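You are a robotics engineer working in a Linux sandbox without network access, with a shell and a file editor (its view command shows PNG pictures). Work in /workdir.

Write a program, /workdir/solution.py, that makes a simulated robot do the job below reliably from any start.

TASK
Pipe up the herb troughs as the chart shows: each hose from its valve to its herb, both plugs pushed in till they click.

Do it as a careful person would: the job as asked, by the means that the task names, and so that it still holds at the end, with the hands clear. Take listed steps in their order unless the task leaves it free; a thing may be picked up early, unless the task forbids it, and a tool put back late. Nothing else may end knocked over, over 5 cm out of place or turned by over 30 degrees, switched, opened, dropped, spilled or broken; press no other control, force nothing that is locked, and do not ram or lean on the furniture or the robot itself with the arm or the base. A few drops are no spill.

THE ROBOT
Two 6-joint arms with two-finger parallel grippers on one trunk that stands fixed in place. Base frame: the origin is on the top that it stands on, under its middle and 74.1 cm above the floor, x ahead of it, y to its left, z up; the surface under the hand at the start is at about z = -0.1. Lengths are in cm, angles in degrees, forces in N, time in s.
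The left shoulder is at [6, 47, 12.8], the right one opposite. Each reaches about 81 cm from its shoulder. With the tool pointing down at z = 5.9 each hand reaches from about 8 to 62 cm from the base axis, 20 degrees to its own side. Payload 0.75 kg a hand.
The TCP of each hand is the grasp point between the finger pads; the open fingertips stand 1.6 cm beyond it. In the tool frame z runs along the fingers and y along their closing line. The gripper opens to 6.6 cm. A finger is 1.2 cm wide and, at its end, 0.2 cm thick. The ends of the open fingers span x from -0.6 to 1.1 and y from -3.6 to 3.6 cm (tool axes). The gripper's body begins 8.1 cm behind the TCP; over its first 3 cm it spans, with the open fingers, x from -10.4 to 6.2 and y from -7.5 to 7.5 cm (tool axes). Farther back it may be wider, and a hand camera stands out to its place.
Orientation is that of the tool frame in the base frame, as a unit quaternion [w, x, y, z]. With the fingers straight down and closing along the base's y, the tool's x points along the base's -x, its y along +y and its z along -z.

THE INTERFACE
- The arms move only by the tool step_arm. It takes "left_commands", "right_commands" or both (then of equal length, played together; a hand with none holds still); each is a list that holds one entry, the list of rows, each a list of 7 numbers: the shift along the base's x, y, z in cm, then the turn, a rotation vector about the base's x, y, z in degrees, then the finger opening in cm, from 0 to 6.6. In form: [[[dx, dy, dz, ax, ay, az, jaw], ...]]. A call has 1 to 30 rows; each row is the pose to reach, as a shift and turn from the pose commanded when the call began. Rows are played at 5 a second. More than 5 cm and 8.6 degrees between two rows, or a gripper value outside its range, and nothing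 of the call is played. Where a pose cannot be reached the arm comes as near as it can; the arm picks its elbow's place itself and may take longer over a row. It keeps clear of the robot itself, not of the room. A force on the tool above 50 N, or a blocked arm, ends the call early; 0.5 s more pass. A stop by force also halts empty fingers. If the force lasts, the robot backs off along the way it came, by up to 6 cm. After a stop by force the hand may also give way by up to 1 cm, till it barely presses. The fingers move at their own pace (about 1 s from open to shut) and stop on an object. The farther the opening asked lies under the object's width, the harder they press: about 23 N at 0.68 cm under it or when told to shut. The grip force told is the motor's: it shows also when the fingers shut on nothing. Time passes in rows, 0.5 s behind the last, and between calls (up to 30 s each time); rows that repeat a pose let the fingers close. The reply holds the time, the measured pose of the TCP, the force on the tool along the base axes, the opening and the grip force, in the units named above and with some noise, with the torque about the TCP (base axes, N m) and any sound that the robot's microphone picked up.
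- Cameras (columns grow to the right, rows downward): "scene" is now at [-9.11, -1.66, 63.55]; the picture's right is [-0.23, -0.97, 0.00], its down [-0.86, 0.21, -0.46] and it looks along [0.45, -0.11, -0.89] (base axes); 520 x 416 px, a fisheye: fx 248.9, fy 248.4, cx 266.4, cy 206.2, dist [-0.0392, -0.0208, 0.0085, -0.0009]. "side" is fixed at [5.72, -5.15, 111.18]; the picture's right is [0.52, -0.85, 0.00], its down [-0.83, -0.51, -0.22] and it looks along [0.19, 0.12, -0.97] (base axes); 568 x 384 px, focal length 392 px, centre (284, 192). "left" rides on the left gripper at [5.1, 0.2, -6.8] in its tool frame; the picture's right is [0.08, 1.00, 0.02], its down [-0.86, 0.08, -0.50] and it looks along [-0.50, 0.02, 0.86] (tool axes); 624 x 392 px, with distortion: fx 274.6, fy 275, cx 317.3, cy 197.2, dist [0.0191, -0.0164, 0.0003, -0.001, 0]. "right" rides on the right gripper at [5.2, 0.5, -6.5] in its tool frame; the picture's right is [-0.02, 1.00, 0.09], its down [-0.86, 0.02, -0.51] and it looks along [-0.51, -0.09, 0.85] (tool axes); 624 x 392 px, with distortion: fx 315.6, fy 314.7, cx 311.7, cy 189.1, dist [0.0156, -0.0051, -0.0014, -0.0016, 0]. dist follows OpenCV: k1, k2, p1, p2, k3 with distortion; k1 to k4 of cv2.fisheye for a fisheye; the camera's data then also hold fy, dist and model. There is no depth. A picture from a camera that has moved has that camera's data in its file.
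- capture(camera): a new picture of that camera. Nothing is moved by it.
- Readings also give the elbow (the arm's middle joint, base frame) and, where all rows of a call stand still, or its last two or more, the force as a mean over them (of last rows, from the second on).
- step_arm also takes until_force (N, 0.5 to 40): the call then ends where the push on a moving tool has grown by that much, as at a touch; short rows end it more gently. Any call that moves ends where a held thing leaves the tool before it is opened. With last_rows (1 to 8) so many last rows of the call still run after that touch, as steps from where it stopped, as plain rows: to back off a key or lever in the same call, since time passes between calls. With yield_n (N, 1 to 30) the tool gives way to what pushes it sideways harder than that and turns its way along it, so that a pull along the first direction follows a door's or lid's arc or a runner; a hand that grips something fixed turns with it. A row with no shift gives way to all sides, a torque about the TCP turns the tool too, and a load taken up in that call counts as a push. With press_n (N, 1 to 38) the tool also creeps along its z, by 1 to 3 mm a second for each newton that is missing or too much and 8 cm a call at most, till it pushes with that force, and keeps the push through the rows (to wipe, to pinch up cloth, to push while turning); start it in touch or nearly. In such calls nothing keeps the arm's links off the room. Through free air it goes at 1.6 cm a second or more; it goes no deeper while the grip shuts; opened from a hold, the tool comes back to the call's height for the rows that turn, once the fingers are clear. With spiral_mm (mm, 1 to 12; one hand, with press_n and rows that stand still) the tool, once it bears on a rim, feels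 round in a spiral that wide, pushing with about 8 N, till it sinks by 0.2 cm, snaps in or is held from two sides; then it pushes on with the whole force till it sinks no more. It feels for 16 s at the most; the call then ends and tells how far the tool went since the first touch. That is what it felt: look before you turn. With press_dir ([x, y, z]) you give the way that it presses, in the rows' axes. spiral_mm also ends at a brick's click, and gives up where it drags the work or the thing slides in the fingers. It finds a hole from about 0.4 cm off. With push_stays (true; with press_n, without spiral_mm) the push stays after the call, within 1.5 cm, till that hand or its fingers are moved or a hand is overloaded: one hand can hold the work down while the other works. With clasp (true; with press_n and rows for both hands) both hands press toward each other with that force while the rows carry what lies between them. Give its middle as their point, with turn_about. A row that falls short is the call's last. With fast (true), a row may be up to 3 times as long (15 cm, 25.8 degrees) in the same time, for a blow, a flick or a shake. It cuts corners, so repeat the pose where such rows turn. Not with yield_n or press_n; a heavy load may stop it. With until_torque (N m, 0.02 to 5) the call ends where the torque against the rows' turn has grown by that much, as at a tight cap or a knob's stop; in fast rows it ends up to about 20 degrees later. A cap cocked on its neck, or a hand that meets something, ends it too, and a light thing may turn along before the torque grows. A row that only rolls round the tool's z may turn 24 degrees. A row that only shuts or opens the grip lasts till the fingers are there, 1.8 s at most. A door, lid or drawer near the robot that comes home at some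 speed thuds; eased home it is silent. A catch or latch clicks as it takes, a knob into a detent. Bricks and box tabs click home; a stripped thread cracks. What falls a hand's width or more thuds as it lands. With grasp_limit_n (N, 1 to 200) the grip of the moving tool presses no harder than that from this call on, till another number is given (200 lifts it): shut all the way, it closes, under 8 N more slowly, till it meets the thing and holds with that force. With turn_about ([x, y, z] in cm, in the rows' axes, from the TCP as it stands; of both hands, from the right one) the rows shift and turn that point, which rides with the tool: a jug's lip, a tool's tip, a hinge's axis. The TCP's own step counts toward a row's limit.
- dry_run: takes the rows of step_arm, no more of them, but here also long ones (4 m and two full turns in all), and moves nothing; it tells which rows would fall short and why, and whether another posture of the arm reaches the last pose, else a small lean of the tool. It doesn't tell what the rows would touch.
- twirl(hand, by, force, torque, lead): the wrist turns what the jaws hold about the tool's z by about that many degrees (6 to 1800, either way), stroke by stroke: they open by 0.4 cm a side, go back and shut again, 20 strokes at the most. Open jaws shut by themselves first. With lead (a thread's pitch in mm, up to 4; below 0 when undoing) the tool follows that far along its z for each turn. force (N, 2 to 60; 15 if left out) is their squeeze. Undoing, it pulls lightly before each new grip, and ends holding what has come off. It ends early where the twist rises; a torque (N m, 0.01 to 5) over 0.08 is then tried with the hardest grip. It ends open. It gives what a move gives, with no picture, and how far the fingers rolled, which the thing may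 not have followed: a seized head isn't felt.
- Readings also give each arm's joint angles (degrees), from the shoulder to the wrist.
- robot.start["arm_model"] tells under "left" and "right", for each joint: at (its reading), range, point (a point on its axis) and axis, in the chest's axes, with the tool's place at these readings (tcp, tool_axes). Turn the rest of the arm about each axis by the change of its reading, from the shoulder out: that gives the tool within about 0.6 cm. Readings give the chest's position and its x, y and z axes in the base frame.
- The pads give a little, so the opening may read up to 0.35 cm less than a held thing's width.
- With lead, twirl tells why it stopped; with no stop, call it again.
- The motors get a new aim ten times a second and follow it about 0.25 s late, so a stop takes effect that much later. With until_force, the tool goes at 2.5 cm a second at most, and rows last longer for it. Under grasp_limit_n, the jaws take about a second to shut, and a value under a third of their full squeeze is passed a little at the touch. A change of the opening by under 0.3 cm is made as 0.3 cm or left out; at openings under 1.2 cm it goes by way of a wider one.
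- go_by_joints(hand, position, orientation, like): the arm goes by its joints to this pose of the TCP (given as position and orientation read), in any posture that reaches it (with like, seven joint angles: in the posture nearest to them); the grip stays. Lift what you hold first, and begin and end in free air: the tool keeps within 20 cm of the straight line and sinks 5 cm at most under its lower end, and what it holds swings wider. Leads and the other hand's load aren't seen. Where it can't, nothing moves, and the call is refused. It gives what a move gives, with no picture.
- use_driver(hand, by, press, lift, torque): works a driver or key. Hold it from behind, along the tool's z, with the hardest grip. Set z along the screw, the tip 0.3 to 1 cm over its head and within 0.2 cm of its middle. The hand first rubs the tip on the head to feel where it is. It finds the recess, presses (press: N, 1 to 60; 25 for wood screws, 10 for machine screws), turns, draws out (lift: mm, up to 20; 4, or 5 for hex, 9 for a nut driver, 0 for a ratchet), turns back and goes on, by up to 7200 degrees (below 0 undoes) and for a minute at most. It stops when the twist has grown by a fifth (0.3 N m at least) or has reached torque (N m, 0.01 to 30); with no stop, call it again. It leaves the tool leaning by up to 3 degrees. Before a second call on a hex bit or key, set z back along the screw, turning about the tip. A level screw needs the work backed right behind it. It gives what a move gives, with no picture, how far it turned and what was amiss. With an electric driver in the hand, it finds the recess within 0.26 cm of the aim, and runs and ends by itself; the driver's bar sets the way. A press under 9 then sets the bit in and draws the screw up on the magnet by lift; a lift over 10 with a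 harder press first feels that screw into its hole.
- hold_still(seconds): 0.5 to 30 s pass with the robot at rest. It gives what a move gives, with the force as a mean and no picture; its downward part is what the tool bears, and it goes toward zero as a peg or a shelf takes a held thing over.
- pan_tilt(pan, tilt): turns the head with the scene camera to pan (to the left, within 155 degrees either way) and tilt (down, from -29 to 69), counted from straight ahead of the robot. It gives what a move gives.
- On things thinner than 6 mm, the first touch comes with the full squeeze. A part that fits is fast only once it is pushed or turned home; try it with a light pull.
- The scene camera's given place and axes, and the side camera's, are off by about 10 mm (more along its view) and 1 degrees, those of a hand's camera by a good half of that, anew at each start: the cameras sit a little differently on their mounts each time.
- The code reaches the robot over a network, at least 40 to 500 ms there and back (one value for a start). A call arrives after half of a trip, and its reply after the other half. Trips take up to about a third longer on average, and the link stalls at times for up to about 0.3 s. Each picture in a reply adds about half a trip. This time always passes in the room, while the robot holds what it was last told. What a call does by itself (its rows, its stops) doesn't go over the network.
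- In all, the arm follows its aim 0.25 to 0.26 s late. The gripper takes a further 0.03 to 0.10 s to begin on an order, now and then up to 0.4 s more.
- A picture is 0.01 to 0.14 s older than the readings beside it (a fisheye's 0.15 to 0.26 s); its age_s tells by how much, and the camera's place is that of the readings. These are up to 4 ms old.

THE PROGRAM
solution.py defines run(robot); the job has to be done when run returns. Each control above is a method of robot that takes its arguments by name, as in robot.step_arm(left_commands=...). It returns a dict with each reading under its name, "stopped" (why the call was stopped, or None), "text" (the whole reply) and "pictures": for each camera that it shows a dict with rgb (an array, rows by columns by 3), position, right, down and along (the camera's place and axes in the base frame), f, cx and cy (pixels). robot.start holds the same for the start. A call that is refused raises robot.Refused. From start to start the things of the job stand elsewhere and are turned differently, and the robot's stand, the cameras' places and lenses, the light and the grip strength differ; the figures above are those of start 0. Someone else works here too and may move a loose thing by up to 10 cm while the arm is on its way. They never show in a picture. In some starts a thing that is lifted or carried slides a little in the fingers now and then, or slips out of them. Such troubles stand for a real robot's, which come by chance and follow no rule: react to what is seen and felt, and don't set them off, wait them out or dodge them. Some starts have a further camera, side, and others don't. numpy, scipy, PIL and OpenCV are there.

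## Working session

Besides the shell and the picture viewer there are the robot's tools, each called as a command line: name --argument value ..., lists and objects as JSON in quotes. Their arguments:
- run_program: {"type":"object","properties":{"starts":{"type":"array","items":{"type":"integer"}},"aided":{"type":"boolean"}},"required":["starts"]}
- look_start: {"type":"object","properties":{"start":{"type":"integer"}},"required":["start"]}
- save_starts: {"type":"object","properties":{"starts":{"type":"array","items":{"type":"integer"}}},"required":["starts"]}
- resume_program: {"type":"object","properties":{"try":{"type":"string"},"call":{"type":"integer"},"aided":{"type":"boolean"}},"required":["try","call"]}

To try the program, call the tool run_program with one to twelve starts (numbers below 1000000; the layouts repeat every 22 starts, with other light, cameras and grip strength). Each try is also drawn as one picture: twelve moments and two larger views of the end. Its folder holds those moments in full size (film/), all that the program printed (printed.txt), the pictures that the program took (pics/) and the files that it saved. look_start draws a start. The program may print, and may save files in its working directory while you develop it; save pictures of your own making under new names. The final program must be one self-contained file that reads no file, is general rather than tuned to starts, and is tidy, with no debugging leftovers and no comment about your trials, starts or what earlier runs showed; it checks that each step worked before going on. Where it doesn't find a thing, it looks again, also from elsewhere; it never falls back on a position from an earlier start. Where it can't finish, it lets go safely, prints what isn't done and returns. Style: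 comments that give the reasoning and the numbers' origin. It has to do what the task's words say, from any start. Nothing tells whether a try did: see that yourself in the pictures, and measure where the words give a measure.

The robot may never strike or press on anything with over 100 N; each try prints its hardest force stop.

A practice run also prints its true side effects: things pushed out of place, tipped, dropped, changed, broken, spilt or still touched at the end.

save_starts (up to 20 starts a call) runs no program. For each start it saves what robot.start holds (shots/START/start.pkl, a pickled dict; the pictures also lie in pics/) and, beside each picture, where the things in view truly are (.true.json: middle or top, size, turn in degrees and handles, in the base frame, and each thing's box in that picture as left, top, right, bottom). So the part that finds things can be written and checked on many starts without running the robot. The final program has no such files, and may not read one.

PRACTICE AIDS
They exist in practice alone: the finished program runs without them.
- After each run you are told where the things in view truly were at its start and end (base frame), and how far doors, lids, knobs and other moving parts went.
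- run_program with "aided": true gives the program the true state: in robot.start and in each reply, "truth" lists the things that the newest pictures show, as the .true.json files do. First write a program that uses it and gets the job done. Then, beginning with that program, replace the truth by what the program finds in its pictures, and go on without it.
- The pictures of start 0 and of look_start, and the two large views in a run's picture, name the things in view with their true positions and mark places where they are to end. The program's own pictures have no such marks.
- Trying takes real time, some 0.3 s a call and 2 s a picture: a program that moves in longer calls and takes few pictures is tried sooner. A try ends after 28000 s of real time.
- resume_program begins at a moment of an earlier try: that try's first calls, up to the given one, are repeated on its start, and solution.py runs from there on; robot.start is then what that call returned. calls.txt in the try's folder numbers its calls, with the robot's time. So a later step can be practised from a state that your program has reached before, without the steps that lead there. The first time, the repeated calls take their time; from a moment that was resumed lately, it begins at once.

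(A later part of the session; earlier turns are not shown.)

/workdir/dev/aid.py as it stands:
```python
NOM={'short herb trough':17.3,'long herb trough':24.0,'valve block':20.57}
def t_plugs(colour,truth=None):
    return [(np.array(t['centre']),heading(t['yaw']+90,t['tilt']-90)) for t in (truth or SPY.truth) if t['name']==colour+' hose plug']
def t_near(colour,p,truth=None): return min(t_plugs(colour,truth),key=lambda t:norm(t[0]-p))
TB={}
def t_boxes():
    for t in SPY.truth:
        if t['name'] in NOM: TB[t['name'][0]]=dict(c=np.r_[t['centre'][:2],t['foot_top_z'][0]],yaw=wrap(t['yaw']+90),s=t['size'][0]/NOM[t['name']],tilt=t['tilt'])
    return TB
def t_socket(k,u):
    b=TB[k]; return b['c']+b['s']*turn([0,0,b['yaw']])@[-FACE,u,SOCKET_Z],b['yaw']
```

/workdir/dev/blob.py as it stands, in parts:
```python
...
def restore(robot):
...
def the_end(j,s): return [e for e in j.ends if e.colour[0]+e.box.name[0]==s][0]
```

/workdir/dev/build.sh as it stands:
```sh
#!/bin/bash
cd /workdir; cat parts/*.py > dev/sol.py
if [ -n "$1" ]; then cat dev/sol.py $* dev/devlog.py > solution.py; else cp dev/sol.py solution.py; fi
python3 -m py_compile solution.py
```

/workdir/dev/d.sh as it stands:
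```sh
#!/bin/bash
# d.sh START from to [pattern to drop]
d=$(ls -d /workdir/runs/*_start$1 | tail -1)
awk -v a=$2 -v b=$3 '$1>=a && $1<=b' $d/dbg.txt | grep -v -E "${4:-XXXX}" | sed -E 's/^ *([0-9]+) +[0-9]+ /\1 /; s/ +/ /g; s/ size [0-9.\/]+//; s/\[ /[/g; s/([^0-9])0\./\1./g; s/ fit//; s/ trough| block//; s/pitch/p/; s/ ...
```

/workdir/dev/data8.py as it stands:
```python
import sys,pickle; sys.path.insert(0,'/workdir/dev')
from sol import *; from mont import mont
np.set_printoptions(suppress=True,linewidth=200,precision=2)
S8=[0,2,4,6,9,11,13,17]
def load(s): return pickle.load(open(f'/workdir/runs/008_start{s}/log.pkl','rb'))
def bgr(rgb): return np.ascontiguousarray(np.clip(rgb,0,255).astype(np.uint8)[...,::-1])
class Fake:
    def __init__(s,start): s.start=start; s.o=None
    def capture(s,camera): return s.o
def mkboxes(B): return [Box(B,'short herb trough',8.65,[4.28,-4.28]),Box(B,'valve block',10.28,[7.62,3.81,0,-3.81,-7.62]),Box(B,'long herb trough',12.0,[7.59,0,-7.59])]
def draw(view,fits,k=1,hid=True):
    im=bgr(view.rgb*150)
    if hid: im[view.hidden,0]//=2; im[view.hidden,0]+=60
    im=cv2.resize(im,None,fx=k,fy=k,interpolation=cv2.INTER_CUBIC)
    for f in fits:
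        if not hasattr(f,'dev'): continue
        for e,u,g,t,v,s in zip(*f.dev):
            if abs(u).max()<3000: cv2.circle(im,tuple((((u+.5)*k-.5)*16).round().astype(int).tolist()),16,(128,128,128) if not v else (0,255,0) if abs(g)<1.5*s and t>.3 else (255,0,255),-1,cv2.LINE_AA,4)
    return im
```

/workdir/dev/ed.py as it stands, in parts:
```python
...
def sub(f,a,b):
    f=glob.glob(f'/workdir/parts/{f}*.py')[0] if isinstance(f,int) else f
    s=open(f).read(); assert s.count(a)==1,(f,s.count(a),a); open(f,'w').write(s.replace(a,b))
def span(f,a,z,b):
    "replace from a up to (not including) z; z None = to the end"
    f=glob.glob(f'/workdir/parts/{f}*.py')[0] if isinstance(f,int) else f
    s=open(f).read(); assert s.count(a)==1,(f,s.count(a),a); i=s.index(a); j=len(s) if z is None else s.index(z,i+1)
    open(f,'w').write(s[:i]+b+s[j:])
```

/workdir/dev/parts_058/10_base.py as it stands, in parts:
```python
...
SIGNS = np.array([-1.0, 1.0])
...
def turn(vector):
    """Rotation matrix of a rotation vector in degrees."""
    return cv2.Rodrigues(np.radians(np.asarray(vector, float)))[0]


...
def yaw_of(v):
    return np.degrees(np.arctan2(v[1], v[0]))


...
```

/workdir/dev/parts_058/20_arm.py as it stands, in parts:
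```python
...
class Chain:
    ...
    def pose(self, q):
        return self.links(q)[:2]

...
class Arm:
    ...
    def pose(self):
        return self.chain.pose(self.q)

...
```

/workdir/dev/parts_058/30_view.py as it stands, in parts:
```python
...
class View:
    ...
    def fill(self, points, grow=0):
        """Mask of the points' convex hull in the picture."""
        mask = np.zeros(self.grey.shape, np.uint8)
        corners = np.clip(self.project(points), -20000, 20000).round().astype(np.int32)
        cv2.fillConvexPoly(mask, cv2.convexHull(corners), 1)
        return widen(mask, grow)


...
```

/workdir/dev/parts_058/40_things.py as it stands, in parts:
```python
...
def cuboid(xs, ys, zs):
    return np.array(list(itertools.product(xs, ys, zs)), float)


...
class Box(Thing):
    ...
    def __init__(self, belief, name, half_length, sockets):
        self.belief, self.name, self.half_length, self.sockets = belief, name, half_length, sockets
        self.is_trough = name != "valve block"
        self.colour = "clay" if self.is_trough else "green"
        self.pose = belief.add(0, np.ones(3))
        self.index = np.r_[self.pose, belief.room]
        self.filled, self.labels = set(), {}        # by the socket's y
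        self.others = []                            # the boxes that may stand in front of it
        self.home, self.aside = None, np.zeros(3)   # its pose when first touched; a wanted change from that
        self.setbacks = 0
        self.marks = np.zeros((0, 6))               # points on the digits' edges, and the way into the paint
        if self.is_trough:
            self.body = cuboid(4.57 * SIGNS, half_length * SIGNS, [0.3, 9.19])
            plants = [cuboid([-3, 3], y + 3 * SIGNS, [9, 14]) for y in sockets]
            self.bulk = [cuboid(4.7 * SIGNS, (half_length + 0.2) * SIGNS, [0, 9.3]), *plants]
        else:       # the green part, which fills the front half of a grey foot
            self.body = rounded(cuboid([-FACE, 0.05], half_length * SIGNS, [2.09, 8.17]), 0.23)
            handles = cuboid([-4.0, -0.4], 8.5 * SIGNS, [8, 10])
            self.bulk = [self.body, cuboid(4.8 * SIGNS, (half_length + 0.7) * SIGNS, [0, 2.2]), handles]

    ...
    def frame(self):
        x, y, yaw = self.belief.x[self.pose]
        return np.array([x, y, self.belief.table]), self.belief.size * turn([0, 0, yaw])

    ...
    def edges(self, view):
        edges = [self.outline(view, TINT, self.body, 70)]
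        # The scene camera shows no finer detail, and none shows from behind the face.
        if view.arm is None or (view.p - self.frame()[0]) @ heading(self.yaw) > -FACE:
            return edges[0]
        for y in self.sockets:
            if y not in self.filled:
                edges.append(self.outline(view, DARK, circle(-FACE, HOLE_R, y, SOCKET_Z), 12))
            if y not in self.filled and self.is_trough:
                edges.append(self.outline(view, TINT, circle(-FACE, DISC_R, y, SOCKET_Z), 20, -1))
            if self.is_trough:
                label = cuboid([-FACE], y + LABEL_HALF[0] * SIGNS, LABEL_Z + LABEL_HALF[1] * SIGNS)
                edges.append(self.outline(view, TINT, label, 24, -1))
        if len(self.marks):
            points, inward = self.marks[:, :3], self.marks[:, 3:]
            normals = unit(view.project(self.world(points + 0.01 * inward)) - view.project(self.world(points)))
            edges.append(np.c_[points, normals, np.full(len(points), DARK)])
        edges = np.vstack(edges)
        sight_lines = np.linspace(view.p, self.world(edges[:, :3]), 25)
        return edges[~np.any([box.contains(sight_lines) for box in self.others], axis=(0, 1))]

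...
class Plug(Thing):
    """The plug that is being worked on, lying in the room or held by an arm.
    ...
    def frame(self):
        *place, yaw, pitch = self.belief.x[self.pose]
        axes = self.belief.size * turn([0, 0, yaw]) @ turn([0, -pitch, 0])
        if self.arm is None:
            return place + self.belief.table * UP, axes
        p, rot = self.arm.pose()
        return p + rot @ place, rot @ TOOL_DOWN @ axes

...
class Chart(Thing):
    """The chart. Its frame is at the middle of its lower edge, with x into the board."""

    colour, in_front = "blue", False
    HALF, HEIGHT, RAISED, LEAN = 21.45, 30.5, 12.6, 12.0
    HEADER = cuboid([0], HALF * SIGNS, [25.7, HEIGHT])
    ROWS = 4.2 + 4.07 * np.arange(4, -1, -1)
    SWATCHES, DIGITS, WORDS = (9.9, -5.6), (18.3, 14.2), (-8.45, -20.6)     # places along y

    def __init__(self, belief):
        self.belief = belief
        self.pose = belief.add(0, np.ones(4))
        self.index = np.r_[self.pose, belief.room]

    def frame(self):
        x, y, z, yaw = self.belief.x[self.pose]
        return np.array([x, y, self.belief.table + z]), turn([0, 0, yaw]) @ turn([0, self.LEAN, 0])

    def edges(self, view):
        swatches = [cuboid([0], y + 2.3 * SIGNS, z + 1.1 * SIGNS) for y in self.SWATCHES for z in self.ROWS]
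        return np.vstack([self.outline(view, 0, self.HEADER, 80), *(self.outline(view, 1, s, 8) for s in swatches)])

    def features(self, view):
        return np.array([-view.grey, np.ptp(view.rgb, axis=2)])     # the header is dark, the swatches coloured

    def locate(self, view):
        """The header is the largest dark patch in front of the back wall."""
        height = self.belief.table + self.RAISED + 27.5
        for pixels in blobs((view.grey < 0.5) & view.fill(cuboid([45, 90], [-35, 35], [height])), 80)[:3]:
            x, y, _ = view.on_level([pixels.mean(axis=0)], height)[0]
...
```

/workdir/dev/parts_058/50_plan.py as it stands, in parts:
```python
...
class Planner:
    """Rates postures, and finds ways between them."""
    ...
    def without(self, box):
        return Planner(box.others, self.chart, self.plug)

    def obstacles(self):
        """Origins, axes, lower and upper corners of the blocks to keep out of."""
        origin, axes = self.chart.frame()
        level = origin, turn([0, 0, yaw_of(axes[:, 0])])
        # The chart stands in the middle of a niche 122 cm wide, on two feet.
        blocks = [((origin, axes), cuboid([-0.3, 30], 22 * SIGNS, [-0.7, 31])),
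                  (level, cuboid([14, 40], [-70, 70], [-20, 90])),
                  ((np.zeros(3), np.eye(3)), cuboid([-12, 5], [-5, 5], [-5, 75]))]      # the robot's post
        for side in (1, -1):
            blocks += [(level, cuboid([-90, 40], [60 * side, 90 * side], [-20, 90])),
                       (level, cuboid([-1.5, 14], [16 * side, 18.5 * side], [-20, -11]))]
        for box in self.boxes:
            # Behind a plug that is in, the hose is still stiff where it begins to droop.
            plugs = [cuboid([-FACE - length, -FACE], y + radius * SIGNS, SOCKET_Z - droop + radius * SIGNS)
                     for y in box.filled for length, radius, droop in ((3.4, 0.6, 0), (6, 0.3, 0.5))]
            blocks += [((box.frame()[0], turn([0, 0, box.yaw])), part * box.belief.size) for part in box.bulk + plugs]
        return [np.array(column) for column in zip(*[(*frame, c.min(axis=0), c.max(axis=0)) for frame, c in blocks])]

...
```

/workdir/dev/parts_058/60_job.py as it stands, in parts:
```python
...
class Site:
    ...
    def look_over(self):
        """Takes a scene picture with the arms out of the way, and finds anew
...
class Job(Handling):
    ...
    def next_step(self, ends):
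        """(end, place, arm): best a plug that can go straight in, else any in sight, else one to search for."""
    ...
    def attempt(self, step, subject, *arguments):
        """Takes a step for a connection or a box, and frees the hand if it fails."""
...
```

```bash
cd /workdir; cat dev/o_post2.py; cat dev/t_x.py; cat dev/x.sh dev/xo.sh; cat dev/state.py; cat dev/o_ord.py; cat dev/replay.py
```

```text
import sys; sys.path.insert(0,'/workdir/dev')
from replay import *; from sol import *
G=pickle.load(open('post.pkl','rb')); X=eval(sys.argv[1]); Y=eval(sys.argv[2]); ims=[]; names=[]
for g in G:
    if len(sys.argv)>3 and g['name'].split(':')[1] not in sys.argv[3:]: continue
    b=Belief(); p=dict(g['pic']); raw=cv2.imread(g['file']); p['rgb']=raw[...,::-1].copy(); v=View(p,b,b.add(0,CAMERA_ERROR)); v.p,v.rot=g['p'],g['rot']
    im=np.uint8(255*(raw/255.)**.55); lv=turn([0,0,yaw_of(g['ax'][:,0])])
    def line(P,c):
        P=np.linspace(*P,20); P=P[unit(P-v.p)@v.rot[:,2]>.5]
        if len(P)>1: cv2.polylines(im,[np.int32(16*v.project(P))],False,c,1,cv2.LINE_AA,4)
    for s in (1,-1):
        C=g['o']+cuboid(X,np.array(Y)*s,[-12.4,0])@lv.T
        for i in range(8):
            for k in (1,2,4):
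                if not i&k: line([C[i],C[i|k]],(0,255,255))
    line(g['o']+cuboid([0],[-21.45,21.45],[0])@g['ax'].T,(0,255,0))
    for s in(1,-1): line(g['o']+cuboid([0],[21.45*s],[0,30])@g['ax'].T,(0,255,0))
    ims.append(im); names.append(g['name'])
mont(ims,'/workdir/view/a.png',min(3,len(ims)) if len(ims)!=4 else 2,1.0,names)
def test(robot):
    j=restore(robot); e=the_end(j,'wl'); e.setbacks=3
    for _ in range(6):
        j.look_over()
        j.attempt(j.fetch,*j.next_step([e]))
        if e.clicked or e.setbacks>=8: break
#!/bin/bash
/workdir/dev/build.sh dev/aid.py dev/t_job.py dev/blob.py ${1:-dev/t_x.py}
#!/bin/bash
# shows the newest (resumed) run's output and renames its folder
d=$(ls -d /workdir/runs/* | tail -1); grep -h -v -E "${1:- fit | sight |moveerr}" $d/dbg.txt | cut -c1-220; [[ $d == *start* ]] && mv $d ${d/_start/_x}; true
"""state.py RUNDIR CALL: freezes the Job's state after that call into dev/blob.py (use restore(robot) in a resumed test)"""
import sys,base64,zlib,copy; sys.path.insert(0,'/workdir/dev')
from replay import *
d=rundir(sys.argv[1]); n=int(sys.argv[2]); m=module(d+'/solution.py'); J=[]
init=m.Job.__init__
def i2(s,r): J.append(s); init(s,r)
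m.Job.__init__=i2
S={}
def freeze():
    j=J[0]; pick=lambda o,ks:{k:copy.deepcopy(getattr(o,k)) for k in ks.split() if hasattr(o,k)}
    st={k:v for k,v in R.start.items() if k not in('text',)}; st['pictures']={c:{a:b for a,b in p.items() if a!='rgb'} for c,p in st['pictures'].items()}
    S.update(start=st,x=j.belief.x.copy(),cov=j.belief.cov.copy(),arms=[(pick(a,'way q_read aim jaw opening table_colour bias'),pick(a.friction,'state cov')) for a in j.arms],
      boxes=[pick(b,'filled labels marks home aside') for b in j.boxes],ends=[(e.colour,j.boxes.index(e.box),e.y,pick(e,'clicked pulled setbacks misses')) for e in j.ends],
      plug=(j.plug.colour,j.plug.arm and j.plug.arm.name),TB=m.TB,truth=m.SPY.truth)
class R2(Replay):
    def __getattr__(s,k):
        f=Replay.__getattr__(s,k)
        def g(**kw):
            if s.k>=n: freeze(); raise Done()
            return f(**kw)
        return g
R=R2(d)
try: m.run(R)
except Done: pass
open('/workdir/dev/blob.py','w').write('BLOB='+repr(base64.b64encode(zlib.compress(pickle.dumps(S))))+'''
def restore(robot):
    import base64,zlib,pickle
    S=pickle.loads(zlib.decompress(base64.b64decode(BLOB))); robot.start=S['start']; j=Job(robot); robot.truth=S['truth']; TB.update(S['TB'])
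    n=len(S['x']); j.belief.x[:n]=S['x']; j.belief.cov[:n,:n]=S['cov']
    for a,(u,v) in zip(j.arms,S['arms']): a.__dict__.update(u); a.friction.__dict__.update(v)
    for b,u in zip(j.boxes,S['boxes']): b.__dict__.update(u)
    for c,k,y,u in S['ends']: j.ends.append(End(c,j.boxes[k],y)); j.ends[-1].__dict__.update(u)
    j.plug.colour=S['plug'][0]; j.plug.arm=S['plug'][1] and j.arms[S['plug'][1]=='right']
    return j
def the_end(j,s): return [e for e in j.ends if e.colour[0]+e.box.name[0]==s][0]
''')
print('ok',S['plug'])
from fake import *
for s in (list(map(int,sys.argv[1:])) or sorted(LY)):
    J=job(s); t=time.process_time(); out=[]
    ends=J.ends[:5]
    while ends:
        h=[max(J.hindrance(e),1.5) for e in ends]; ok=[e for e,x in zip(ends,h) if x==min(h)]
        e=max(ok,key=J.hindrance); g=J.grips_for(e)
        out.append(f"{e.colour[0]}:{g[0][0]:.1f}{g[0][1].name[0]}{g[0][2]}/{J.approach(g[0][1],e,g[0][2])[1]}(h{J.hindrance(e):.1f},{len(ok)}/{len(ends)})" if g else e.colour[0]+':NONE'); e.box.filled.add(e.y); ends.remove(e)
    for e in J.ends[5:]:
        g=J.grips_for(e)
        if not g or g[0][0]>3.5: out.append(f"{e.colour[0]}{e.box.name[0]}:"+(f"{g[0][0]:.1f}{g[0][1].name[0]}{g[0][2]}/{J.approach(g[0][1],e,g[0][2])[1]}" if g else 'NONE'))
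    print(s,*out,f'{time.process_time()-t:.0f}s')
"""replay.py RUN [new] pics... : replays a run (own solution.py, or the current with 'new'), draws fits of the pics into view/a.png"""
import sys,pickle,glob,importlib.util,cv2,numpy as np
sys.path.insert(0,'/workdir/dev')
from data8 import draw; from mont import mont
def rundir(r): return glob.glob(f'/workdir/runs/{r}')[0] if 'start' in r else sorted(d for d in glob.glob(f'/workdir/runs/*_start{r}') if '024_' not in d)[-1]
class Done(BaseException): pass
class Replay:
    replay=1
    class Refused(Exception): pass
    def __init__(s,d,last=1e9):
        D=pickle.load(open(d+'/log.pkl','rb')); s.start=D['start']; s.log=D['log']; s.k=0; s.d=d; s.last=last
        s.files=sorted([f for f in glob.glob(d+'/pics/*.png') if '/000_' not in f],key=lambda f:int(f.split('/')[-1].split('_')[0]))
    def __getattr__(s,k):
        def f(**kw):
            if s.k>=len(s.log): raise Done()
            e=s.log[s.k]; s.k+=1
            if e['call']!=k: print('diverged at',s.k,k,e['call']); raise Done()
            if 'refused' in e: raise s.Refused(e['refused'])
            o=e['o']
            if k=='capture':
                if o['pic']>s.last: raise Done()
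                for c,p in o['pictures'].items(): p['rgb']=cv2.imread(s.files[o['pic']-1])[...,::-1].copy()
            return o
        return f
def module(path):
    sp=importlib.util.spec_from_file_location('m',path); m=importlib.util.module_from_spec(sp); sp.loader.exec_module(m); return m
if __name__=='__main__':
    d=rundir(sys.argv[1]); new='new' in sys.argv; pics=[int(a) for a in sys.argv[2:] if a.isdigit()]
    m=module('/workdir/solution.py' if new else d+'/solution.py'); got={}
    def ov(fit):
        if m.SPY.pic in pics: got.setdefault(m.SPY.pic,[]).append(fit)
    m.OV=ov
    try: m.run(Replay(d,max(pics) if pics else 1e9))
    except Done: pass
    open('/workdir/view/dbg.txt','w').write('\n'.join(m.DBG)+'\n')
    if got: mont([draw(f[0].view,f) for f in got.values()],'/workdir/view/a.png',min(2,len(got)) if len(got)<5 else 3,1.0,[str(k) for k in got])
```

```bash
cd /workdir; sed -n 150,364p parts/30_view.py
```

```text
    red = rgb[..., 1] < 0.36 * rgb[..., 0]
    return {"red": warm & (red | (hue < 6)),
            "orange": warm & ~red & (hue >= 6),
            "yellow": strong & (hue >= 33) & (hue < 65),
            "blue": strong & (hue > 205) & (hue < 240) & (saturation > 0.5),
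            "white": (saturation < 0.42) & (rgb[..., 2] > 0.45) & (rgb[..., 2] > 0.9 * value),
            "clay": warm,
            "black": value < 0.25,
            "green": (hue > 112) & (hue < 185) & (saturation > 0.18) & (value > 0.08) & (value < 1.0)}


# Weights of red, green and blue that bring a colour out and are blind to the
# table and its shadows. Being linear, they leave a blurred edge in its place.
TINTS = {"red": (1, -0.5, -0.5), "orange": (1, 0, -1), "yellow": (0.3, 0.7, -1), "blue": (-1, 0, 1),
         "white": (0, 0, 1), "clay": (1, -0.5, -0.5), "green": (-0.8, 1, -0.2)}
TINT, DARK = 0, 1       # the two feature images in which a thing's edges are sought


class Thing:
    """Something whose pose is learnt from its outlines in a picture. A subclass
    gives colour, index (its entries in the belief), frame() and edges()."""

    def world(self, points):
        origin, axes = self.frame()
        return origin + np.asarray(points, float) @ axes.T

    def outline(self, view, feature, corners, count, sign=1, beside=(), before=()):
        """Edge points round a convex part, as rows of place (3), outward normal in
        the picture (2) and feature. The feature falls outward if sign is 1.
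        Only points are kept that show beside, or before, the other parts given."""
        corners = np.asarray(corners, float)
        uv = view.project(self.world(corners)).astype(np.float32)
        ring = cv2.convexHull(uv, returnPoints=False).ravel()
        starts, sides = corners[ring], corners[np.roll(ring, -1)] - corners[ring]
        rays = unit(self.world(starts) - view.p)
        swept = np.r_[0, np.cumsum(norm(np.roll(rays, -1, axis=0) - rays))]
        at = np.interp((np.arange(count) + 0.5) / count * swept[-1], swept, np.arange(len(swept)))
        k = at.astype(int)
        points = starts[k] + sides[k] * (at - k)[:, None]
        uv = view.project(self.world(points))
        normals = unit(view.project(self.world(points + 0.01 * unit(sides[k]))) - uv)[:, ::-1] * [sign, -sign]
        shown = np.ones(count, bool)
        for part in beside:
            shown &= pixels_at(view.fill(self.world(part), 1), uv) < 0.5
        for part in before:
            shown &= pixels_at(view.fill(self.world(part)), uv) > 0.5
        return np.c_[points, normals, np.full(count, feature)][shown]

    def features(self, view):
        """The tint and darkness images, scaled so that a proper edge is a step of 1,
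        unless that would make edges of the grain in deep shade."""
        own = view.masks[self.colour] & (~view.hidden | self.in_front)
        expected = own & view.fill(self.world(self.edges(view)[:, :3]))
        own = expected if expected.sum() > 60 else own
        if own.sum() < 20:
            return None
        tint = view.rgb @ np.float32(TINTS[self.colour])
        grain = np.median(abs(view.grey - blur(view.grey, 1.5))[own])
        return np.array([tint / max(np.median(tint[own]), 0.02),
                         -view.grey / max(np.median(view.grey[own]), 15 * grain)])

    def follow(self, view, drift, jump, met):
        """Measures the thing again. Mostly it has only drifted; that it has jumped is
        believed only if this fits clearly better. Tells whether it was made out."""
        view.belief.loosen(self.pose, drift)
        fit, steady = best_fit(view, self), view.belief.cov.copy()
        if fit.met < 0.8:
            view.belief.loosen(self.pose, jump)
            jumped = best_fit(view, self)
            if jumped.met > fit.met + 0.08 and jumped.worth > fit.worth + 3:
                fit = jumped
            else:
                view.belief.cov = steady
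        return fit.accept(met, 5)


class Fit:
    """Moves a thing and the camera, within what the belief allows, until the
    thing's outlines lie on the picture's edges. The unknowns z are counted in
    the belief's standard deviations."""

    def __init__(self, view, thing, seed=0):
        self.view, self.thing, self.belief = view, thing, view.belief
        self.index = np.r_[view.index, thing.index].astype(int)
        self.prior = self.belief.x[self.index].copy()
        self.root = np.linalg.cholesky(self.belief.cov[np.ix_(self.index, self.index)])
        self.z = np.zeros(len(self.index))
        ahead = (thing.frame()[0] - view.p) @ view.rot[:, 2] > 2
        self.features = thing.features(view) if ahead else None
        self.clear = ~view.hidden | thing.in_front
        self.met = self.seen = 0.0
        if self.features is not None:
            # Print has dark edges too, so the colour leads the first rounds; in
            # every other search it does not, as a highlight can shift its edge.
            self.search(np.random.default_rng(seed), lead=0 if seed % 2 else 3)
            self.refine()
            self.suppose(0 * self.z)

    def suppose(self, z):
        self.belief.x[self.index] = self.prior + self.root @ z
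        self.view.place()

    def linearise(self):
        """The edge points, their pixels, and how these move with z."""
        def pixels(z):
            self.suppose(z)
            return self.view.project(self.thing.world(edges[:, :3]))

        self.suppose(self.z)
        edges = self.thing.edges(self.view)
        moved = np.stack([pixels(self.z + 1e-3 * e) for e in np.eye(len(self.z))], axis=-1)
        uv = pixels(self.z)
        return edges, uv, (moved - uv[..., None]) / 1e-3

    def search(self, rng, lead):
        """Random search that narrows round by round (cross-entropy method). It
        scores poses on edge maps that are smeared as wide as the poses scatter."""
        near = self.clear & widen(self.view.masks[self.thing.colour], 7)
        slopes = [np.dstack(np.gradient(blur(image, 1.0))[::-1] * near) for image in self.features]
        slopes = [np.clip(np.dstack([-slope, slope]) - 0.04, 0, 0.25) for slope in slopes]
        ways, scatter = None, 2.0 * np.eye(6)
        for step in range(16):
            edges, uv, jac = self.linearise()
            inside = (abs(uv / self.view.centre - 1) < 1.1).all(axis=1)
            if inside.sum() < 8:
                return
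            edges, uv, jac = edges[inside], uv[inside], jac[inside]
            if ways is None:    # a rigid thing's picture can change in six ways only
                ways = np.linalg.svd(jac.reshape(-1, len(self.z)), full_matrices=False)[2][:6]
            trials = rng.multivariate_normal(np.zeros(6), scatter, 1500)
            shifts = np.moveaxis(jac @ ways.T @ trials.T, -1, 0)
            spread = np.median(norm(shifts[:100]))
            if spread < 1.5:
                return
            width = 1 + 2 * int(np.clip(0.35 * spread, 1, 25))
            facing = np.maximum(np.c_[edges[:, 3:5], -edges[:, 3:5]], 0)
            score = -0.1 * norm(self.z + trials @ ways) ** 2
            for feature in np.unique(edges[:, 5]).astype(int)[:1 + (step >= lead)]:
                own = edges[:, 5] == feature
                smeared = width * cv2.blur(cv2.blur(slopes[feature], (width, width)), (width, width))
                hits = np.einsum("tnk,nk->tn", pixels_at(smeared, (uv + shifts)[:, own]), facing[own])
                score += np.minimum(hits, 0.7).sum(axis=1)
            best = trials[np.argsort(-score)[:50]]
            self.z += best[:20].mean(axis=0) @ ways
            scatter = 1.3 * np.cov(best.T)

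    def refine(self):
        """Gauss-Newton steps towards the steepest fall across each edge point."""
        for reach in (5, 3, 2):
            edges, uv, jac = self.linearise()
            if len(edges) < 8:
                return
            normals = edges[:, 3:5]
            offsets = np.arange(-reach - 2, reach + 2.01, 0.5)
            track = uv[:, None] + offsets[:, None] * normals[:, None]
            visible = pixels_at(self.clear, track).min(axis=1) > 0.99
            track[..., 1] += edges[:, 5:] * len(self.clear)     # the feature images lie below one another
            # Three tracks side by side even out the grain.
            aside = (normals[:, ::-1] * [1, -1])[:, None]
            profile = np.mean([pixels_at(np.vstack(self.features), track + k * aside) for k in (-1, 0, 1)], axis=0)
            fall = -2 * ndimage.gaussian_filter1d(profile, 1.4, axis=1, order=1)
            k = 3 + (fall * np.exp(-0.5 * (offsets / reach) ** 2))[:, 3:-3].argmax(axis=1)
            low, peak, high = (fall[np.arange(len(k)), k + d] for d in (-1, 0, 1))
            gap = offsets[k] + 0.5 * np.clip(0.5 * (high - low) / np.maximum(2 * peak - low - high, 1e-6), -1, 1)
            # A sharp unit step falls by about 0.35 a pixel; grain by under 0.03.
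            trust = np.clip((peak - 0.03) / 0.09, 0, 1) * visible
            # An edge is good to half a pixel, and the models to half a millimetre.
            slack = np.hypot(0.5, 0.04 * self.view.f[0] / norm(self.thing.world(edges[:, :3]) - self.view.p))
            jac = np.einsum("ni,nij->nj", normals, jac)
            for _ in range(4):
                # Neighbouring points share their errors, so each counts a quarter.
                weight = 0.25 * trust / slack ** 2 / (1 + (2 * gap / (reach * slack)) ** 2)
                self.information = jac.T @ (jac * weight[:, None]) + np.eye(len(self.z))
                step = np.linalg.solve(self.information, jac.T @ (weight * gap) - self.z)
                self.z += step
                gap = gap - jac @ step
        self.seen = visible.sum()
        self.met = ((abs(gap) < 1.5 * slack) & (trust > 0.3)).sum() / max(self.seen, 1)

    @property
    def worth(self):
        """The edge points met, less a toll for straining the belief."""
        return self.met * self.seen - 0.3 * self.z @ self.z

    def values(self, index):
        """What the fit makes of some of the belief's entries."""
        x = self.belief.x.copy()
        x[self.index] = self.prior + self.root @ self.z
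        return x[index]

    def accept(self, met=0.5, seen=15):
        """Lets the belief learn from the fit, if that share of that many points was met."""
        if self.met < met or self.seen < seen:
            return False
        gain = np.linalg.solve(self.root, self.belief.cov[self.index]).T
        self.belief.x += gain @ self.z
        self.belief.cov -= gain @ (np.eye(len(self.z)) - np.linalg.inv(self.information)) @ gain.T
        self.belief.cov = (self.belief.cov + self.belief.cov.T) / 2
        self.view.place()
        return True


def best_fit(view, thing):
    """Fits the thing, searching anew while the fit is poor."""
    fits = [Fit(view, thing)]
    while len(fits) < 4 and fits[-1].met < 0.8:
        fits.append(Fit(view, thing, len(fits)))
    return max(fits, key=lambda fit: fit.worth)


def learn(view, thing, met=0.6, seen=15):
    """Tells whether the thing was found; if so, the belief has learnt from it."""
    return best_fit(view, thing).accept(met, seen)
```

```bash
cd /workdir; cat > /tmp/e.py <<'EOF'
import sys; sys.path.insert(0,'/workdir/dev')
from ed import *
sub(40,"self.others = []                            # the boxes that may stand in front of it","self.others = []                            # the things that may stand in front of it")
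sub(40,"[box.contains(sight_lines) for box in self.others]","[other.contains(sight_lines) for other in self.others]")
sub(40,"""    SWATCHES, DIGITS, WORDS = (9.9, -5.6), (18.3, 14.2), (-8.45, -20.6)     # places along y
""","""    SWATCHES, DIGITS, WORDS = (9.9, -5.6), (18.3, 14.2), (-8.45, -20.6)     # places along y
    POST = cuboid([0.2, 1.2], [16.3, 18.9], [-RAISED, 0])                   # the left of two, in the level frame
""")
sub(40,"""turn([0, 0, yaw]) @ turn([0, self.LEAN, 0])

""","""turn([0, 0, yaw]) @ turn([0, self.LEAN, 0])

    def level_frame(self):
        return self.frame()[0], turn([0, 0, self.belief.x[self.pose[3]]])

    def contains(self, points):
        \"\"\"Which points may lie in its posts, whose places are known to about 8 mm.\"\"\"
        origin, axes = self.level_frame()
        local = (points - origin) @ axes
        local[..., 1] = abs(local[..., 1])
        return ((local > self.POST.min(axis=0) - 0.8) & (local < self.POST.max(axis=0) + 0.8)).all(axis=-1)

""")
sub(50,"Planner(box.others, self.chart, self.plug)","Planner([other for other in self.boxes if other is not box], self.chart, self.plug)")
span(50,"        origin, axes = self.chart.frame()\n        level =","        for box in self.boxes:\n            # Behind","""        level = self.chart.level_frame()
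        # The chart stands in the middle of a niche 122 cm wide.
        blocks = [(self.chart.frame(), cuboid([-0.3, 30], 22 * SIGNS, [-0.7, 31])),
                  (level, cuboid([14, 40], [-70, 70], [-20, 90])),
                  ((np.zeros(3), np.eye(3)), cuboid([-12, 5], [-5, 5], [-5, 75]))]      # the robot's trunk
        for side in (1, -1):
            blocks += [(level, part * [1, side, 1]) for part in (cuboid([-90, 40], [60, 90], [-20, 90]), Chart.POST)]
""")
EOF
cat dev/ed.py; grep -n "others" parts/*.py; grep -n "yaw_of(axes" parts/*.py
```

```text
import glob
def sub(f,a,b):
    f=glob.glob(f'/workdir/parts/{f}*.py')[0] if isinstance(f,int) else f
    s=open(f).read(); assert s.count(a)==1,(f,s.count(a),a); open(f,'w').write(s.replace(a,b))
def span(f,a,z,b):
    "replace from a up to (not including) z; z None = to the end"
    f=glob.glob(f'/workdir/parts/{f}*.py')[0] if isinstance(f,int) else f
    s=open(f).read(); assert s.count(a)==1,(f,s.count(a),a); i=s.index(a); j=len(s) if z is None else s.index(z,i+1)
    open(f,'w').write(s[:i]+b+s[j:])
parts/10_base.py:107:    """Poses after the first, on straight lines through the others, at most that far apart."""
parts/40_things.py:64:        self.others = []                            # the boxes that may stand in front of it
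parts/40_things.py:127:        return edges[~np.any([box.contains(sight_lines) for box in self.others], axis=(0, 1))]
parts/50_plan.py:44:        return Planner(box.others, self.chart, self.plug)
parts/60_job.py:58:            box.others.append(other)
parts/50_plan.py:49:        level = origin, turn([0, 0, yaw_of(axes[:, 0])])
parts/60_job.py:116:        return view.fill(origin + outline @ turn([0, 0, yaw_of(axes[:, 0])]).T) & ~view.fill(board, 1)
```

```bash
cd /workdir/dev; cat fake.py; ./build.sh; (time python3 o_ord.py) > /tmp/ord_old.txt 2>&1; cat /tmp/ord_old.txt
```

```text
import sys,time,glob,os; sys.path.insert(0,'/workdir/dev')
from data8 import *
def layouts():
    f='/workdir/dev/layouts.pkl'; LY=pickle.load(open(f,'rb')) if os.path.exists(f) else {}
    for d in sorted(glob.glob('/workdir/runs/*_start*')):
        s=int(d.split('start')[-1])%22
        if s in LY or int(d.split('/')[-1][:3])<21 or not os.path.exists(d+'/log.pkl'): continue
        B={}
        for e in pickle.load(open(d+'/log.pkl','rb'))['log'][:50]:
            for t in e.get('o',{}).get('truth',[]):
                if t['name'] in('short herb trough','long herb trough','valve block'): B[t['name'][0]]=(t['centre'],wrap(t['yaw']+90),t['size'])
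        if len(B)==3: LY[s]=B
    pickle.dump(LY,open(f,'wb')); return LY
LY=layouts()
CH={0:(53.9,2.5),2:(60,0),3:(60.9,1.4),4:(58.6,1.9),5:(59,-1.2),6:(61.6,-2.2),7:(61.5,5.4),8:(59.1,3.8),9:(62,-1.5),10:(61.9,1.8),11:(56.9,1.2),13:(49.6,4.5),14:(59.5,0),15:(54.8,2.6),16:(56.7,4.6),17:(61.2,3),18:(57.6,11),20:(56.4,-2.8),21:(60,-3.3)}
def job(s):
    rb=Fake(pickle.load(open(f'/workdir/shots/{s}/start.pkl','rb'))); J=Job(rb); L=LY[s%22]; b=J.belief
    for box in J.boxes: c,y,size=L[box.name[0]]; b.x[box.pose]=[c[0],c[1],y]
    b.x[b.room]=[-.4,L['l'][2][0]/24.]
    b.x[J.chart.pose]=[*CH.get(s%22,(57.5,0)),12.6,0]
    l,sh,v=J.boxes
    J.ends=[End(c,v,y) for c,y in zip(COLOURS,v.sockets)]+[End(c,*e) for c,e in zip(COLOURS,[(sh,-4.28),(l,7.59),(sh,4.28),(l,0.),(l,-7.59)])]
    return J
0 b:2.1l35/10(h1.0,4/5) o:1.8r35/0(h0.1,3/4) r:3.5l28/30(h0.0,2/3) y:3.4l35/10(h0.0,2/2) w:2.2l35/0(h0.0,1/1) 14s
1 w:2.6l35/-10(h1.5,4/5) b:2.2l35/0(h0.8,3/4) r:4.2l42/40(h0.0,2/3) y:3.2l35/10(h0.0,2/2) o:4.6l42/-10(h0.0,1/1) 13s
2 y:2.3l35/0(h0.1,5/5) w:2.2r35/10(h0.5,4/4) r:1.9l35/0(h0.0,3/3) b:3.3l48/0(h0.0,2/2) o:1.9r35/0(h0.0,1/1) 13s
3 w:2.2r35/-10(h1.0,5/5) b:2.2r35/0(h0.1,4/4) r:2.0l35/-10(h0.1,3/3) y:2.6r42/0(h0.0,2/2) o:3.6r42/-10(h0.0,1/1) 14s
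4 r:1.9l35/0(h0.1,5/5) b:2.0r35/0(h0.2,4/4) y:2.6r42/0(h0.0,3/3) w:1.9r35/0(h0.0,2/2) o:1.9r35/0(h0.0,1/1) 14s
5 w:2.1r35/0(h0.7,5/5) y:2.0l35/0(h0.3,4/4) r:1.8l35/0(h0.0,3/3) b:2.7r42/0(h0.0,2/2) o:3.3r35/-10(h0.0,1/1) 13s
6 o:1.9r35/0(h0.3,5/5) y:2.0l35/0(h0.2,4/4) r:1.9l35/0(h0.0,3/3) b:2.5l42/0(h0.0,2/2) w:2.4r35/0(h0.0,1/1) yl:7.9r35/30 14s
7 y:1.9l35/0(h0.8,5/5) b:2.2l35/0(h0.7,4/4) r:2.8l42/0(h0.0,3/3) w:3.2l48/0(h0.0,2/2) o:2.7r42/10(h0.0,1/1) 13s
8 r:1.9l35/0(h0.2,5/5) w:2.0r35/0(h0.1,4/4) y:2.3l35/0(h0.0,3/3) b:2.4r42/0(h0.0,2/2) o:1.9r35/0(h0.0,1/1) 14s
9 b:2.3r35/10(h0.6,4/5) r:3.0l35/-20(h0.0,3/4) y:2.7r42/0(h0.0,2/3) o:3.1r35/-20(h0.0,1/2) w:2.7r35/0(h0.0,1/1) 13s
10 o:2.3r35/0(h0.7,5/5) y:2.1l35/0(h0.2,4/4) r:2.0l35/0(h0.0,3/3) b:2.7l42/0(h0.0,2/2) w:3.2r48/0(h0.0,1/1) 14s
11 b:2.0l35/0(h1.0,4/5) r:2.7l35/20(h0.0,3/4) y:3.2l35/10(h0.0,3/3) w:2.0l35/0(h0.0,2/2) o:2.0l35/0(h0.0,1/1) 14s
12 w:1.9r35/0(h1.1,5/5) r:1.9l35/0(h0.2,4/4) y:2.4l35/0(h0.0,3/3) b:2.2r35/0(h0.0,2/2) o:3.1r35/-10(h0.0,1/1) 14s
13 r:1.6l35/0(h0.0,5/5) y:1.7l35/0(h0.0,4/4) b:1.8l35/0(h0.0,3/3) w:2.0r35/0(h0.0,2/2) o:1.9r35/0(h0.0,1/1) 15s
14 o:1.8r35/0(h0.1,5/5) r:2.0l35/0(h0.0,4/4) y:2.0l35/0(h0.0,3/3) b:2.2l35/0(h0.0,2/2) w:2.1r35/0(h0.0,1/1) 15s
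15 b:2.4r35/0(h0.9,4/5) r:1.7l35/0(h0.6,3/4) y:2.6r42/0(h0.0,2/3) o:3.2r35/-30(h0.0,1/2) w:3.5r35/-10(h0.0,1/1) rs:11.2l22/-20 14s
16 w:1.8r35/0(h0.1,5/5) r:1.9l35/0(h0.0,4/4) b:1.9r35/0(h0.2,3/3) y:2.3l35/0(h0.0,2/2) o:2.0r35/0(h0.0,1/1) 14s
17 o:2.2l35/0(h0.3,2/5) r:13.5l22/40(h0.0,1/4) y:4.1l28/30(h0.0,1/3) b:2.8l35/20(h0.0,1/2) w:2.6l28/0(h0.0,1/1) 13s
18 y:1.8l35/0(h0.2,5/5) r:1.8l35/0(h0.0,4/4) b:2.2l35/0(h0.0,3/3) w:2.1r35/0(h0.0,2/2) o:1.9r35/0(h0.0,1/1) 14s
19 b:6.5r28/-40(h0.0,3/5) y:3.3r35/-30(h0.0,3/4) r:2.5r35/-10(h0.0,3/3) w:NONE o:NONE 12s
20 r:1.8l35/0(h0.0,5/5) y:1.9l35/0(h0.0,4/4) b:2.1r35/0(h0.0,3/3) w:1.9r35/0(h0.0,2/2) o:1.8r35/0(h0.0,1/1) 15s
21 b:2.5r42/0(h0.8,4/5) y:2.6r42/0(h0.5,3/4) r:3.4r48/0(h0.0,2/3) o:3.4r35/-30(h0.0,1/2) w:3.6r35/-10(h0.0,1/1) 14s

real	5m1.404s
user	5m1.274s
sys	0m0.053s
```

```bash
cd /workdir; cat >> /tmp/e.py <<'EOF'
sub(60,"""        for box, other in itertools.permutations(self.boxes, 2):
            box.others.append(other)
        self.chart, self.plug = Chart(self.belief), Plug(self.belief)
""","""        self.chart, self.plug = Chart(self.belief), Plug(self.belief)
        for box in self.boxes:
            box.others = [other for other in (*self.boxes, self.chart) if other is not box]
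""")
sub(60,"""        origin, axes = self.chart.frame()
        along =""","""        origin, axes = self.chart.level_frame()
        along =""")
sub(60,"view.fill(origin + outline @ turn([0, 0, yaw_of(axes[:, 0])]).T)","view.fill(origin + outline @ axes.T)")
EOF
python3 /tmp/e.py; cd dev; ./build.sh; (python3 o_ord.py 0 1 2 3 4 5 6 7 8 9 10 > /tmp/ord_a.txt 2>&1 &) ; python3 o_ord.py 11 12 13 14 15 16 17 18 19 20 21 > /tmp/ord_b.txt 2>&1; sleep 5; cat /tmp/ord_a.txt /tmp/ord_b.txt | sed 's/ [0-9]*s$//' > /tmp/n; sed 's/ [0-9]*s$//' /tmp/ord_old.txt | diff - /tmp/n
```

```text
23,26d22
< 
< real	5m1.404s
< user	5m1.274s
< sys	0m0.053s
```

```bash
cd /workdir; dev/d.sh 160 95 135 | head -60; python3 dev/state.py 058_start160 108; cat dev/t_job.py
```

```text
97 p37 Plug ok .95/60 z.9 held [.11 .01 1.12 .11 -34.77] 
97 p37 valve ok .94/66 z.3 
97 sight [.71 .01 .02] 
97 twist -22 d.0 2.00
100 p38 Plug ok .95/60 z.1 held [.12 .01 1.12 .04 -34.79] 
100 p38 valve ok .87/68 z.5 
100 sight [.81 . .03] 
100 twist 22 d.0 2.00
101 heard snap
103 p39 Plug ok .97/60 z.1 held [.12 . 1.13 .03 -34.83] 
103 p39 valve ok .93/71 z.6 
103 sight [.93 -. .01] 
103 work_in -> True
109 CANDS p40 yl(43,-4,-10) rs(44,39,10) bv(32,6,-20) rv(41,24,10) bs(33,17,20) wl(40,-17,30) wv(32,-8,50) ol(31,-30,90) ov(23,-29,90)
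109 FETCH the yellow plug at the long [42.56 -4.34 . ]
111 p41 Plug ok .98/65 z.2 
111 WAY yellow p41 [. . 1.5 . ]
111 PICK right yellow [42.15 -4.26 .81 354.02 .66] .00 0 28
113 p42 Plug ok .89/65 z.7 
115 p43 Plug ok .97/64 z.5 
117 p44 Plug ok .95/62 z.4 
121 p45 Plug ok 1.00/60 z.9 
122 shut 1.32
122 gripped 1.32 [.15 . 1.09 . -28.43]
124 p46 Plug ok .85/60 z.4 held [.17 -.01 1.03 -.28 -28.36] 
125 CONNECT the yellow plug at the long 7.59 [7.34 30. -2.3 2. ]
135 p47 Plug ok .88/59 z.6 held [.15 -.03 1.05 -.98 -28.55] 
135 p47 long ok .78/32 z.7 
135 sight [-2.52 -.09 1.94] 
ok ('yellow', None)


# ---- dev hooks
OV=None
def hook(cls,name,before=None,after=None):
    f=getattr(cls,name)
    def g(*a,**k):
        if before: before(*a,**k)
        r=f(*a,**k)
        if after:
            try: after(r,*a,**k)
            except Exception as e: dbg('hookerr',name,repr(e))
        return r
    setattr(cls,name,g)
def perr(P):
    if not t_plugs(P.colour): return ''
    at,ax=P.frame(); tp,td=t_near(P.colour,at); ax=square_up(ax)
    return f'err {(at-tp)@ax} yaw {wrap(yaw_of(ax[:,0])-yaw_of(td)):.0f} pitch {pitch_of(ax[:,0]):.0f}/{pitch_of(td):.0f}'
def berr(b):
    t_boxes(); k=b.name[0]
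    if k not in TB: return ''
    return f'err {np.r_[b.frame()[0]-TB[k]["c"],b.yaw-TB[k]["yaw"]]} size {b.belief.size:.3f}/{TB[k]["s"]:.3f}'
def a_accept(r,fit,*a,**k):
    th=fit.thing; name=getattr(th,'name',type(th).__name__)
    extra=perr(th) if isinstance(th,Plug) else berr(th) if isinstance(th,Box) else ''
    if isinstance(th,Plug) and th.arm: extra=f'held {th.belief.x[th.pose]} '+extra
    dbg('      fit',f'p{SPY.pic}',name,'ok' if r else 'NO',f'{fit.met:.2f}/{fit.seen:.0f} z{norm(fit.z):.1f}',extra)
    if OV: OV(fit)
hook(Fit,'accept',after=a_accept)
hook(Job,'grip',before=lambda j,arm,t,*a,**k:dbg('PICK',arm.name,j.plug.colour,j.belief.x[j.plug.pose],*a,t,*(['CHECK skew',k['skew']] if k.get('skew') else [])),after=lambda r,j,arm,*a,**k:dbg('  gripped',arm.opening,j.belief.x[j.plug.pose]))
hook(Job,'connect',before=lambda j,arm,e:dbg(' CONNECT',e,e.y,np.array(j.approach(arm,e,j.plug.tilt))))
hook(Job,'reseat',before=lambda j,e:dbg(' CONNECT',e,e.y,'CHECK reseat'))
hook(Job,'draw_box',before=lambda j,a,e,r:dbg('CHECK draw_box',e,e.box.way_back),after=lambda r,j,a,e,ro:dbg('CHECK drawn',e.box.way_back,berr(e.box)))
hook(Job,'shift',before=lambda j,b,a,*g:dbg('CHECK shift',b.aside,b.way_back,a.name,*g),after=lambda r,j,b,*a:dbg('CHECK shifted',b.way_back,berr(b)))
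hook(Arm,'tow',after=lambda r,a,poses,**k:r or dbg(' TUG',a.pose()[0],'short',float(norm(a.pose()[0]-poses[-1][0]))))
hook(Job,'work_in',before=lambda j,arm,e,ro:dbg('  work_in roll',ro),after=lambda r,j,arm,e,ro:dbg('  work_in ->',r if e.clicked or not r else 'Stuck'))
hook(Job,'twist',before=lambda j,arm,box,pose,angles,push,down=0:dbg('    twist',int(angles),f'd{down:.1f}',float(push)))
hook(Job,'lay_down',before=lambda *a,**k:dbg(' LAY DOWN'))
hook(Job,'way_in',after=lambda r,j,v:dbg(' WAY',j.plug.colour,f'p{SPY.pic}',np.array(r)))
hook(Job,'plan_pull',after=lambda r,j,v,e,*a:dbg(' PULL',f'p{SPY.pic}',e,r and (r[0].name,r[1][0],r[2][0])))
hook(Arm,'set_jaw',after=lambda r,a,jaw:jaw==0 and dbg('   shut',a.opening))
hook(Job,'search',before=lambda j,e:dbg('CHECK search',e))
hook(Job,'fetch',before=lambda j,e,p,a:dbg('FETCH',e,p))
hook(Job,'measure_depth',after=lambda r,j,e:dbg('DEPTH' if r is not None and r>.7 else 'CHECK depth',e,r))
hook(Job,'survey',before=lambda j,arm,b:dbg('SURVEY',arm.name,b.name))
hook(Job,'prepare',after=lambda r,j:dbg('ENDS' if [e.y for e in j.ends]==[7.62,3.81,0,-3.81,-7.62,-4.28,7.59,4.28,0,-7.59] else 'CHECK ENDS',[(e.colour[0],e.box.name[0],e.y) for e in j.ends]))
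hook(Job,'candidates',after=lambda r,j:dbg('CANDS',f'p{SPY.pic}',' '.join(f'{o[1].colour[0]}{o[1].box.name[0]}({o[2][0]:.0f},{o[2][1]:.0f},{o[3]:.0f})' for o in r)))
def a_sight(r,j,arm,end,*a,**k):
    s=''; t_boxes(); key=end.box.name[0]
    if key in TB and t_plugs(j.plug.colour):
        tp,td=t_near(j.plug.colour,j.plug.frame()[0]); so,yaw=t_socket(key,end.y)
        fresh=any(t['name'][0]==key and t['name'] in NOM for t in SPY.truth)
        s=f'true {(tp+td*TIP*TB[key]["s"]-so)@turn([0,0,yaw])} yaw {wrap(yaw_of(td)-yaw):.0f} pitch {pitch_of(td):.0f}'+('' if fresh else ' (stale)')
    dbg('    sight',r[1],'' if r[0] else 'unseen',s)
hook(Job,'sight_socket',after=a_sight)
def a_move(r,arm,p,rot,*a,**k):
    at,ax=arm.pose(); q=arm.chain.solve(p,rot,arm.q)
    if norm(at-p)>MOVE_TOL and k.get('push') is None: dbg('     moveerr',arm.name[0],at-p,'dq',arm.q-q,'q',arm.q.round(0))
MOVE_TOL=float(__import__('os').environ.get('MOVE_TOL',0.6))
hook(Arm,'move',after=a_move)
def test(robot): return _run(robot)
```

```bash
cd /workdir; cat > dev/t_x.py <<'EOF'
def test(robot):
    j=restore(robot); e=the_end(j,'yl')
    for _ in range(2):
        j.look_over()
        j.attempt(j.fetch,*j.next_step([e]))
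        if e.clicked or e.setbacks>=8: break
EOF
dev/x.sh
```

```text
(no output)
```

resume_program --try "058_start160" --call 108

```text
start 160: the program ran to its end; ended at 338 s after 71 calls; force stops 0; side effects: none; picture: runs/059_start160/film.png
truly, at the start (base frame, cm): drip hose with red plugs middle [31.5, 31.1, -0.4]; red hose plug middle [44.1, 38.8, 0.0], turned -78.0 degrees; red hose plug middle [41.9, 23.9, 0.0], turned -80.0 degrees; drip hose with blue plugs middle [22.1, 9.8, -0.2]; blue hose plug middle [33.7, 16.1, 0.0], turned -74.0 degrees; blue hose plug middle [32.1, 6.2, 0.2], turned -102.0 degrees; drip hose with yellow plugs middle [31.4, 4.9, -0.3]; yellow hose plug middle [44.1, 6.9, 0.0], turned -105.0 degrees; yellow hose plug middle [41.5, -3.1, 0.0], turned -105.0 degrees; drip hose with white plugs middle [27.0, -20.2, -0.4]; white hose plug middle [32.2, -8.3, 0.0], turned -37.0 degrees; white hose plug middle [39.9, -17.3, 0.0], turned -65.0 degrees; drip hose with orange plugs middle [24.7, -41.1, -0.4]; orange hose plug middle [23.5, -29.4, 0.0], turned -3.0 degrees; orange hose plug middle [30.8, -29.9, 0.0], turned -3.0 degrees; valve block middle [52.5, -0.2, 4.1], turned -95.0 degrees
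truly, at the end (base frame, cm): drip hose with red plugs middle [31.5, 31.1, -0.4]; red hose plug middle [44.1, 38.8, 0.0], turned -78.0 degrees; red hose plug middle [41.9, 23.9, 0.0], turned -80.0 degrees; drip hose with blue plugs middle [22.1, 9.8, -0.2]; blue hose plug middle [33.7, 16.2, 0.0], turned -74.0 degrees; blue hose plug middle [32.2, 6.1, 0.1], turned -103.0 degrees; drip hose with yellow plugs middle [44.7, -7.7, 1.5]; yellow hose plug middle [46.7, 4.1, 3.9], turned -93.0 degrees; yellow hose plug middle [58.6, -20.8, 3.9], turned -149.0 degrees; drip hose with white plugs middle [27.0, -20.2, -0.4]; white hose plug middle [32.2, -8.3, 0.0], turned -37.0 degrees; white hose plug middle [39.9, -17.3, 0.0], turned -65.0 degrees; drip hose with orange plugs middle [24.7, -41.1, -0.4]; orange hose plug middle [23.5, -29.4, 0.0], turned -3.0 degrees; orange hose plug middle [30.8, -29.9, 0.0], turned -3.0 degrees; long herb trough middle [54.8, -29.9, 6.0], turned -151.0 degrees
```

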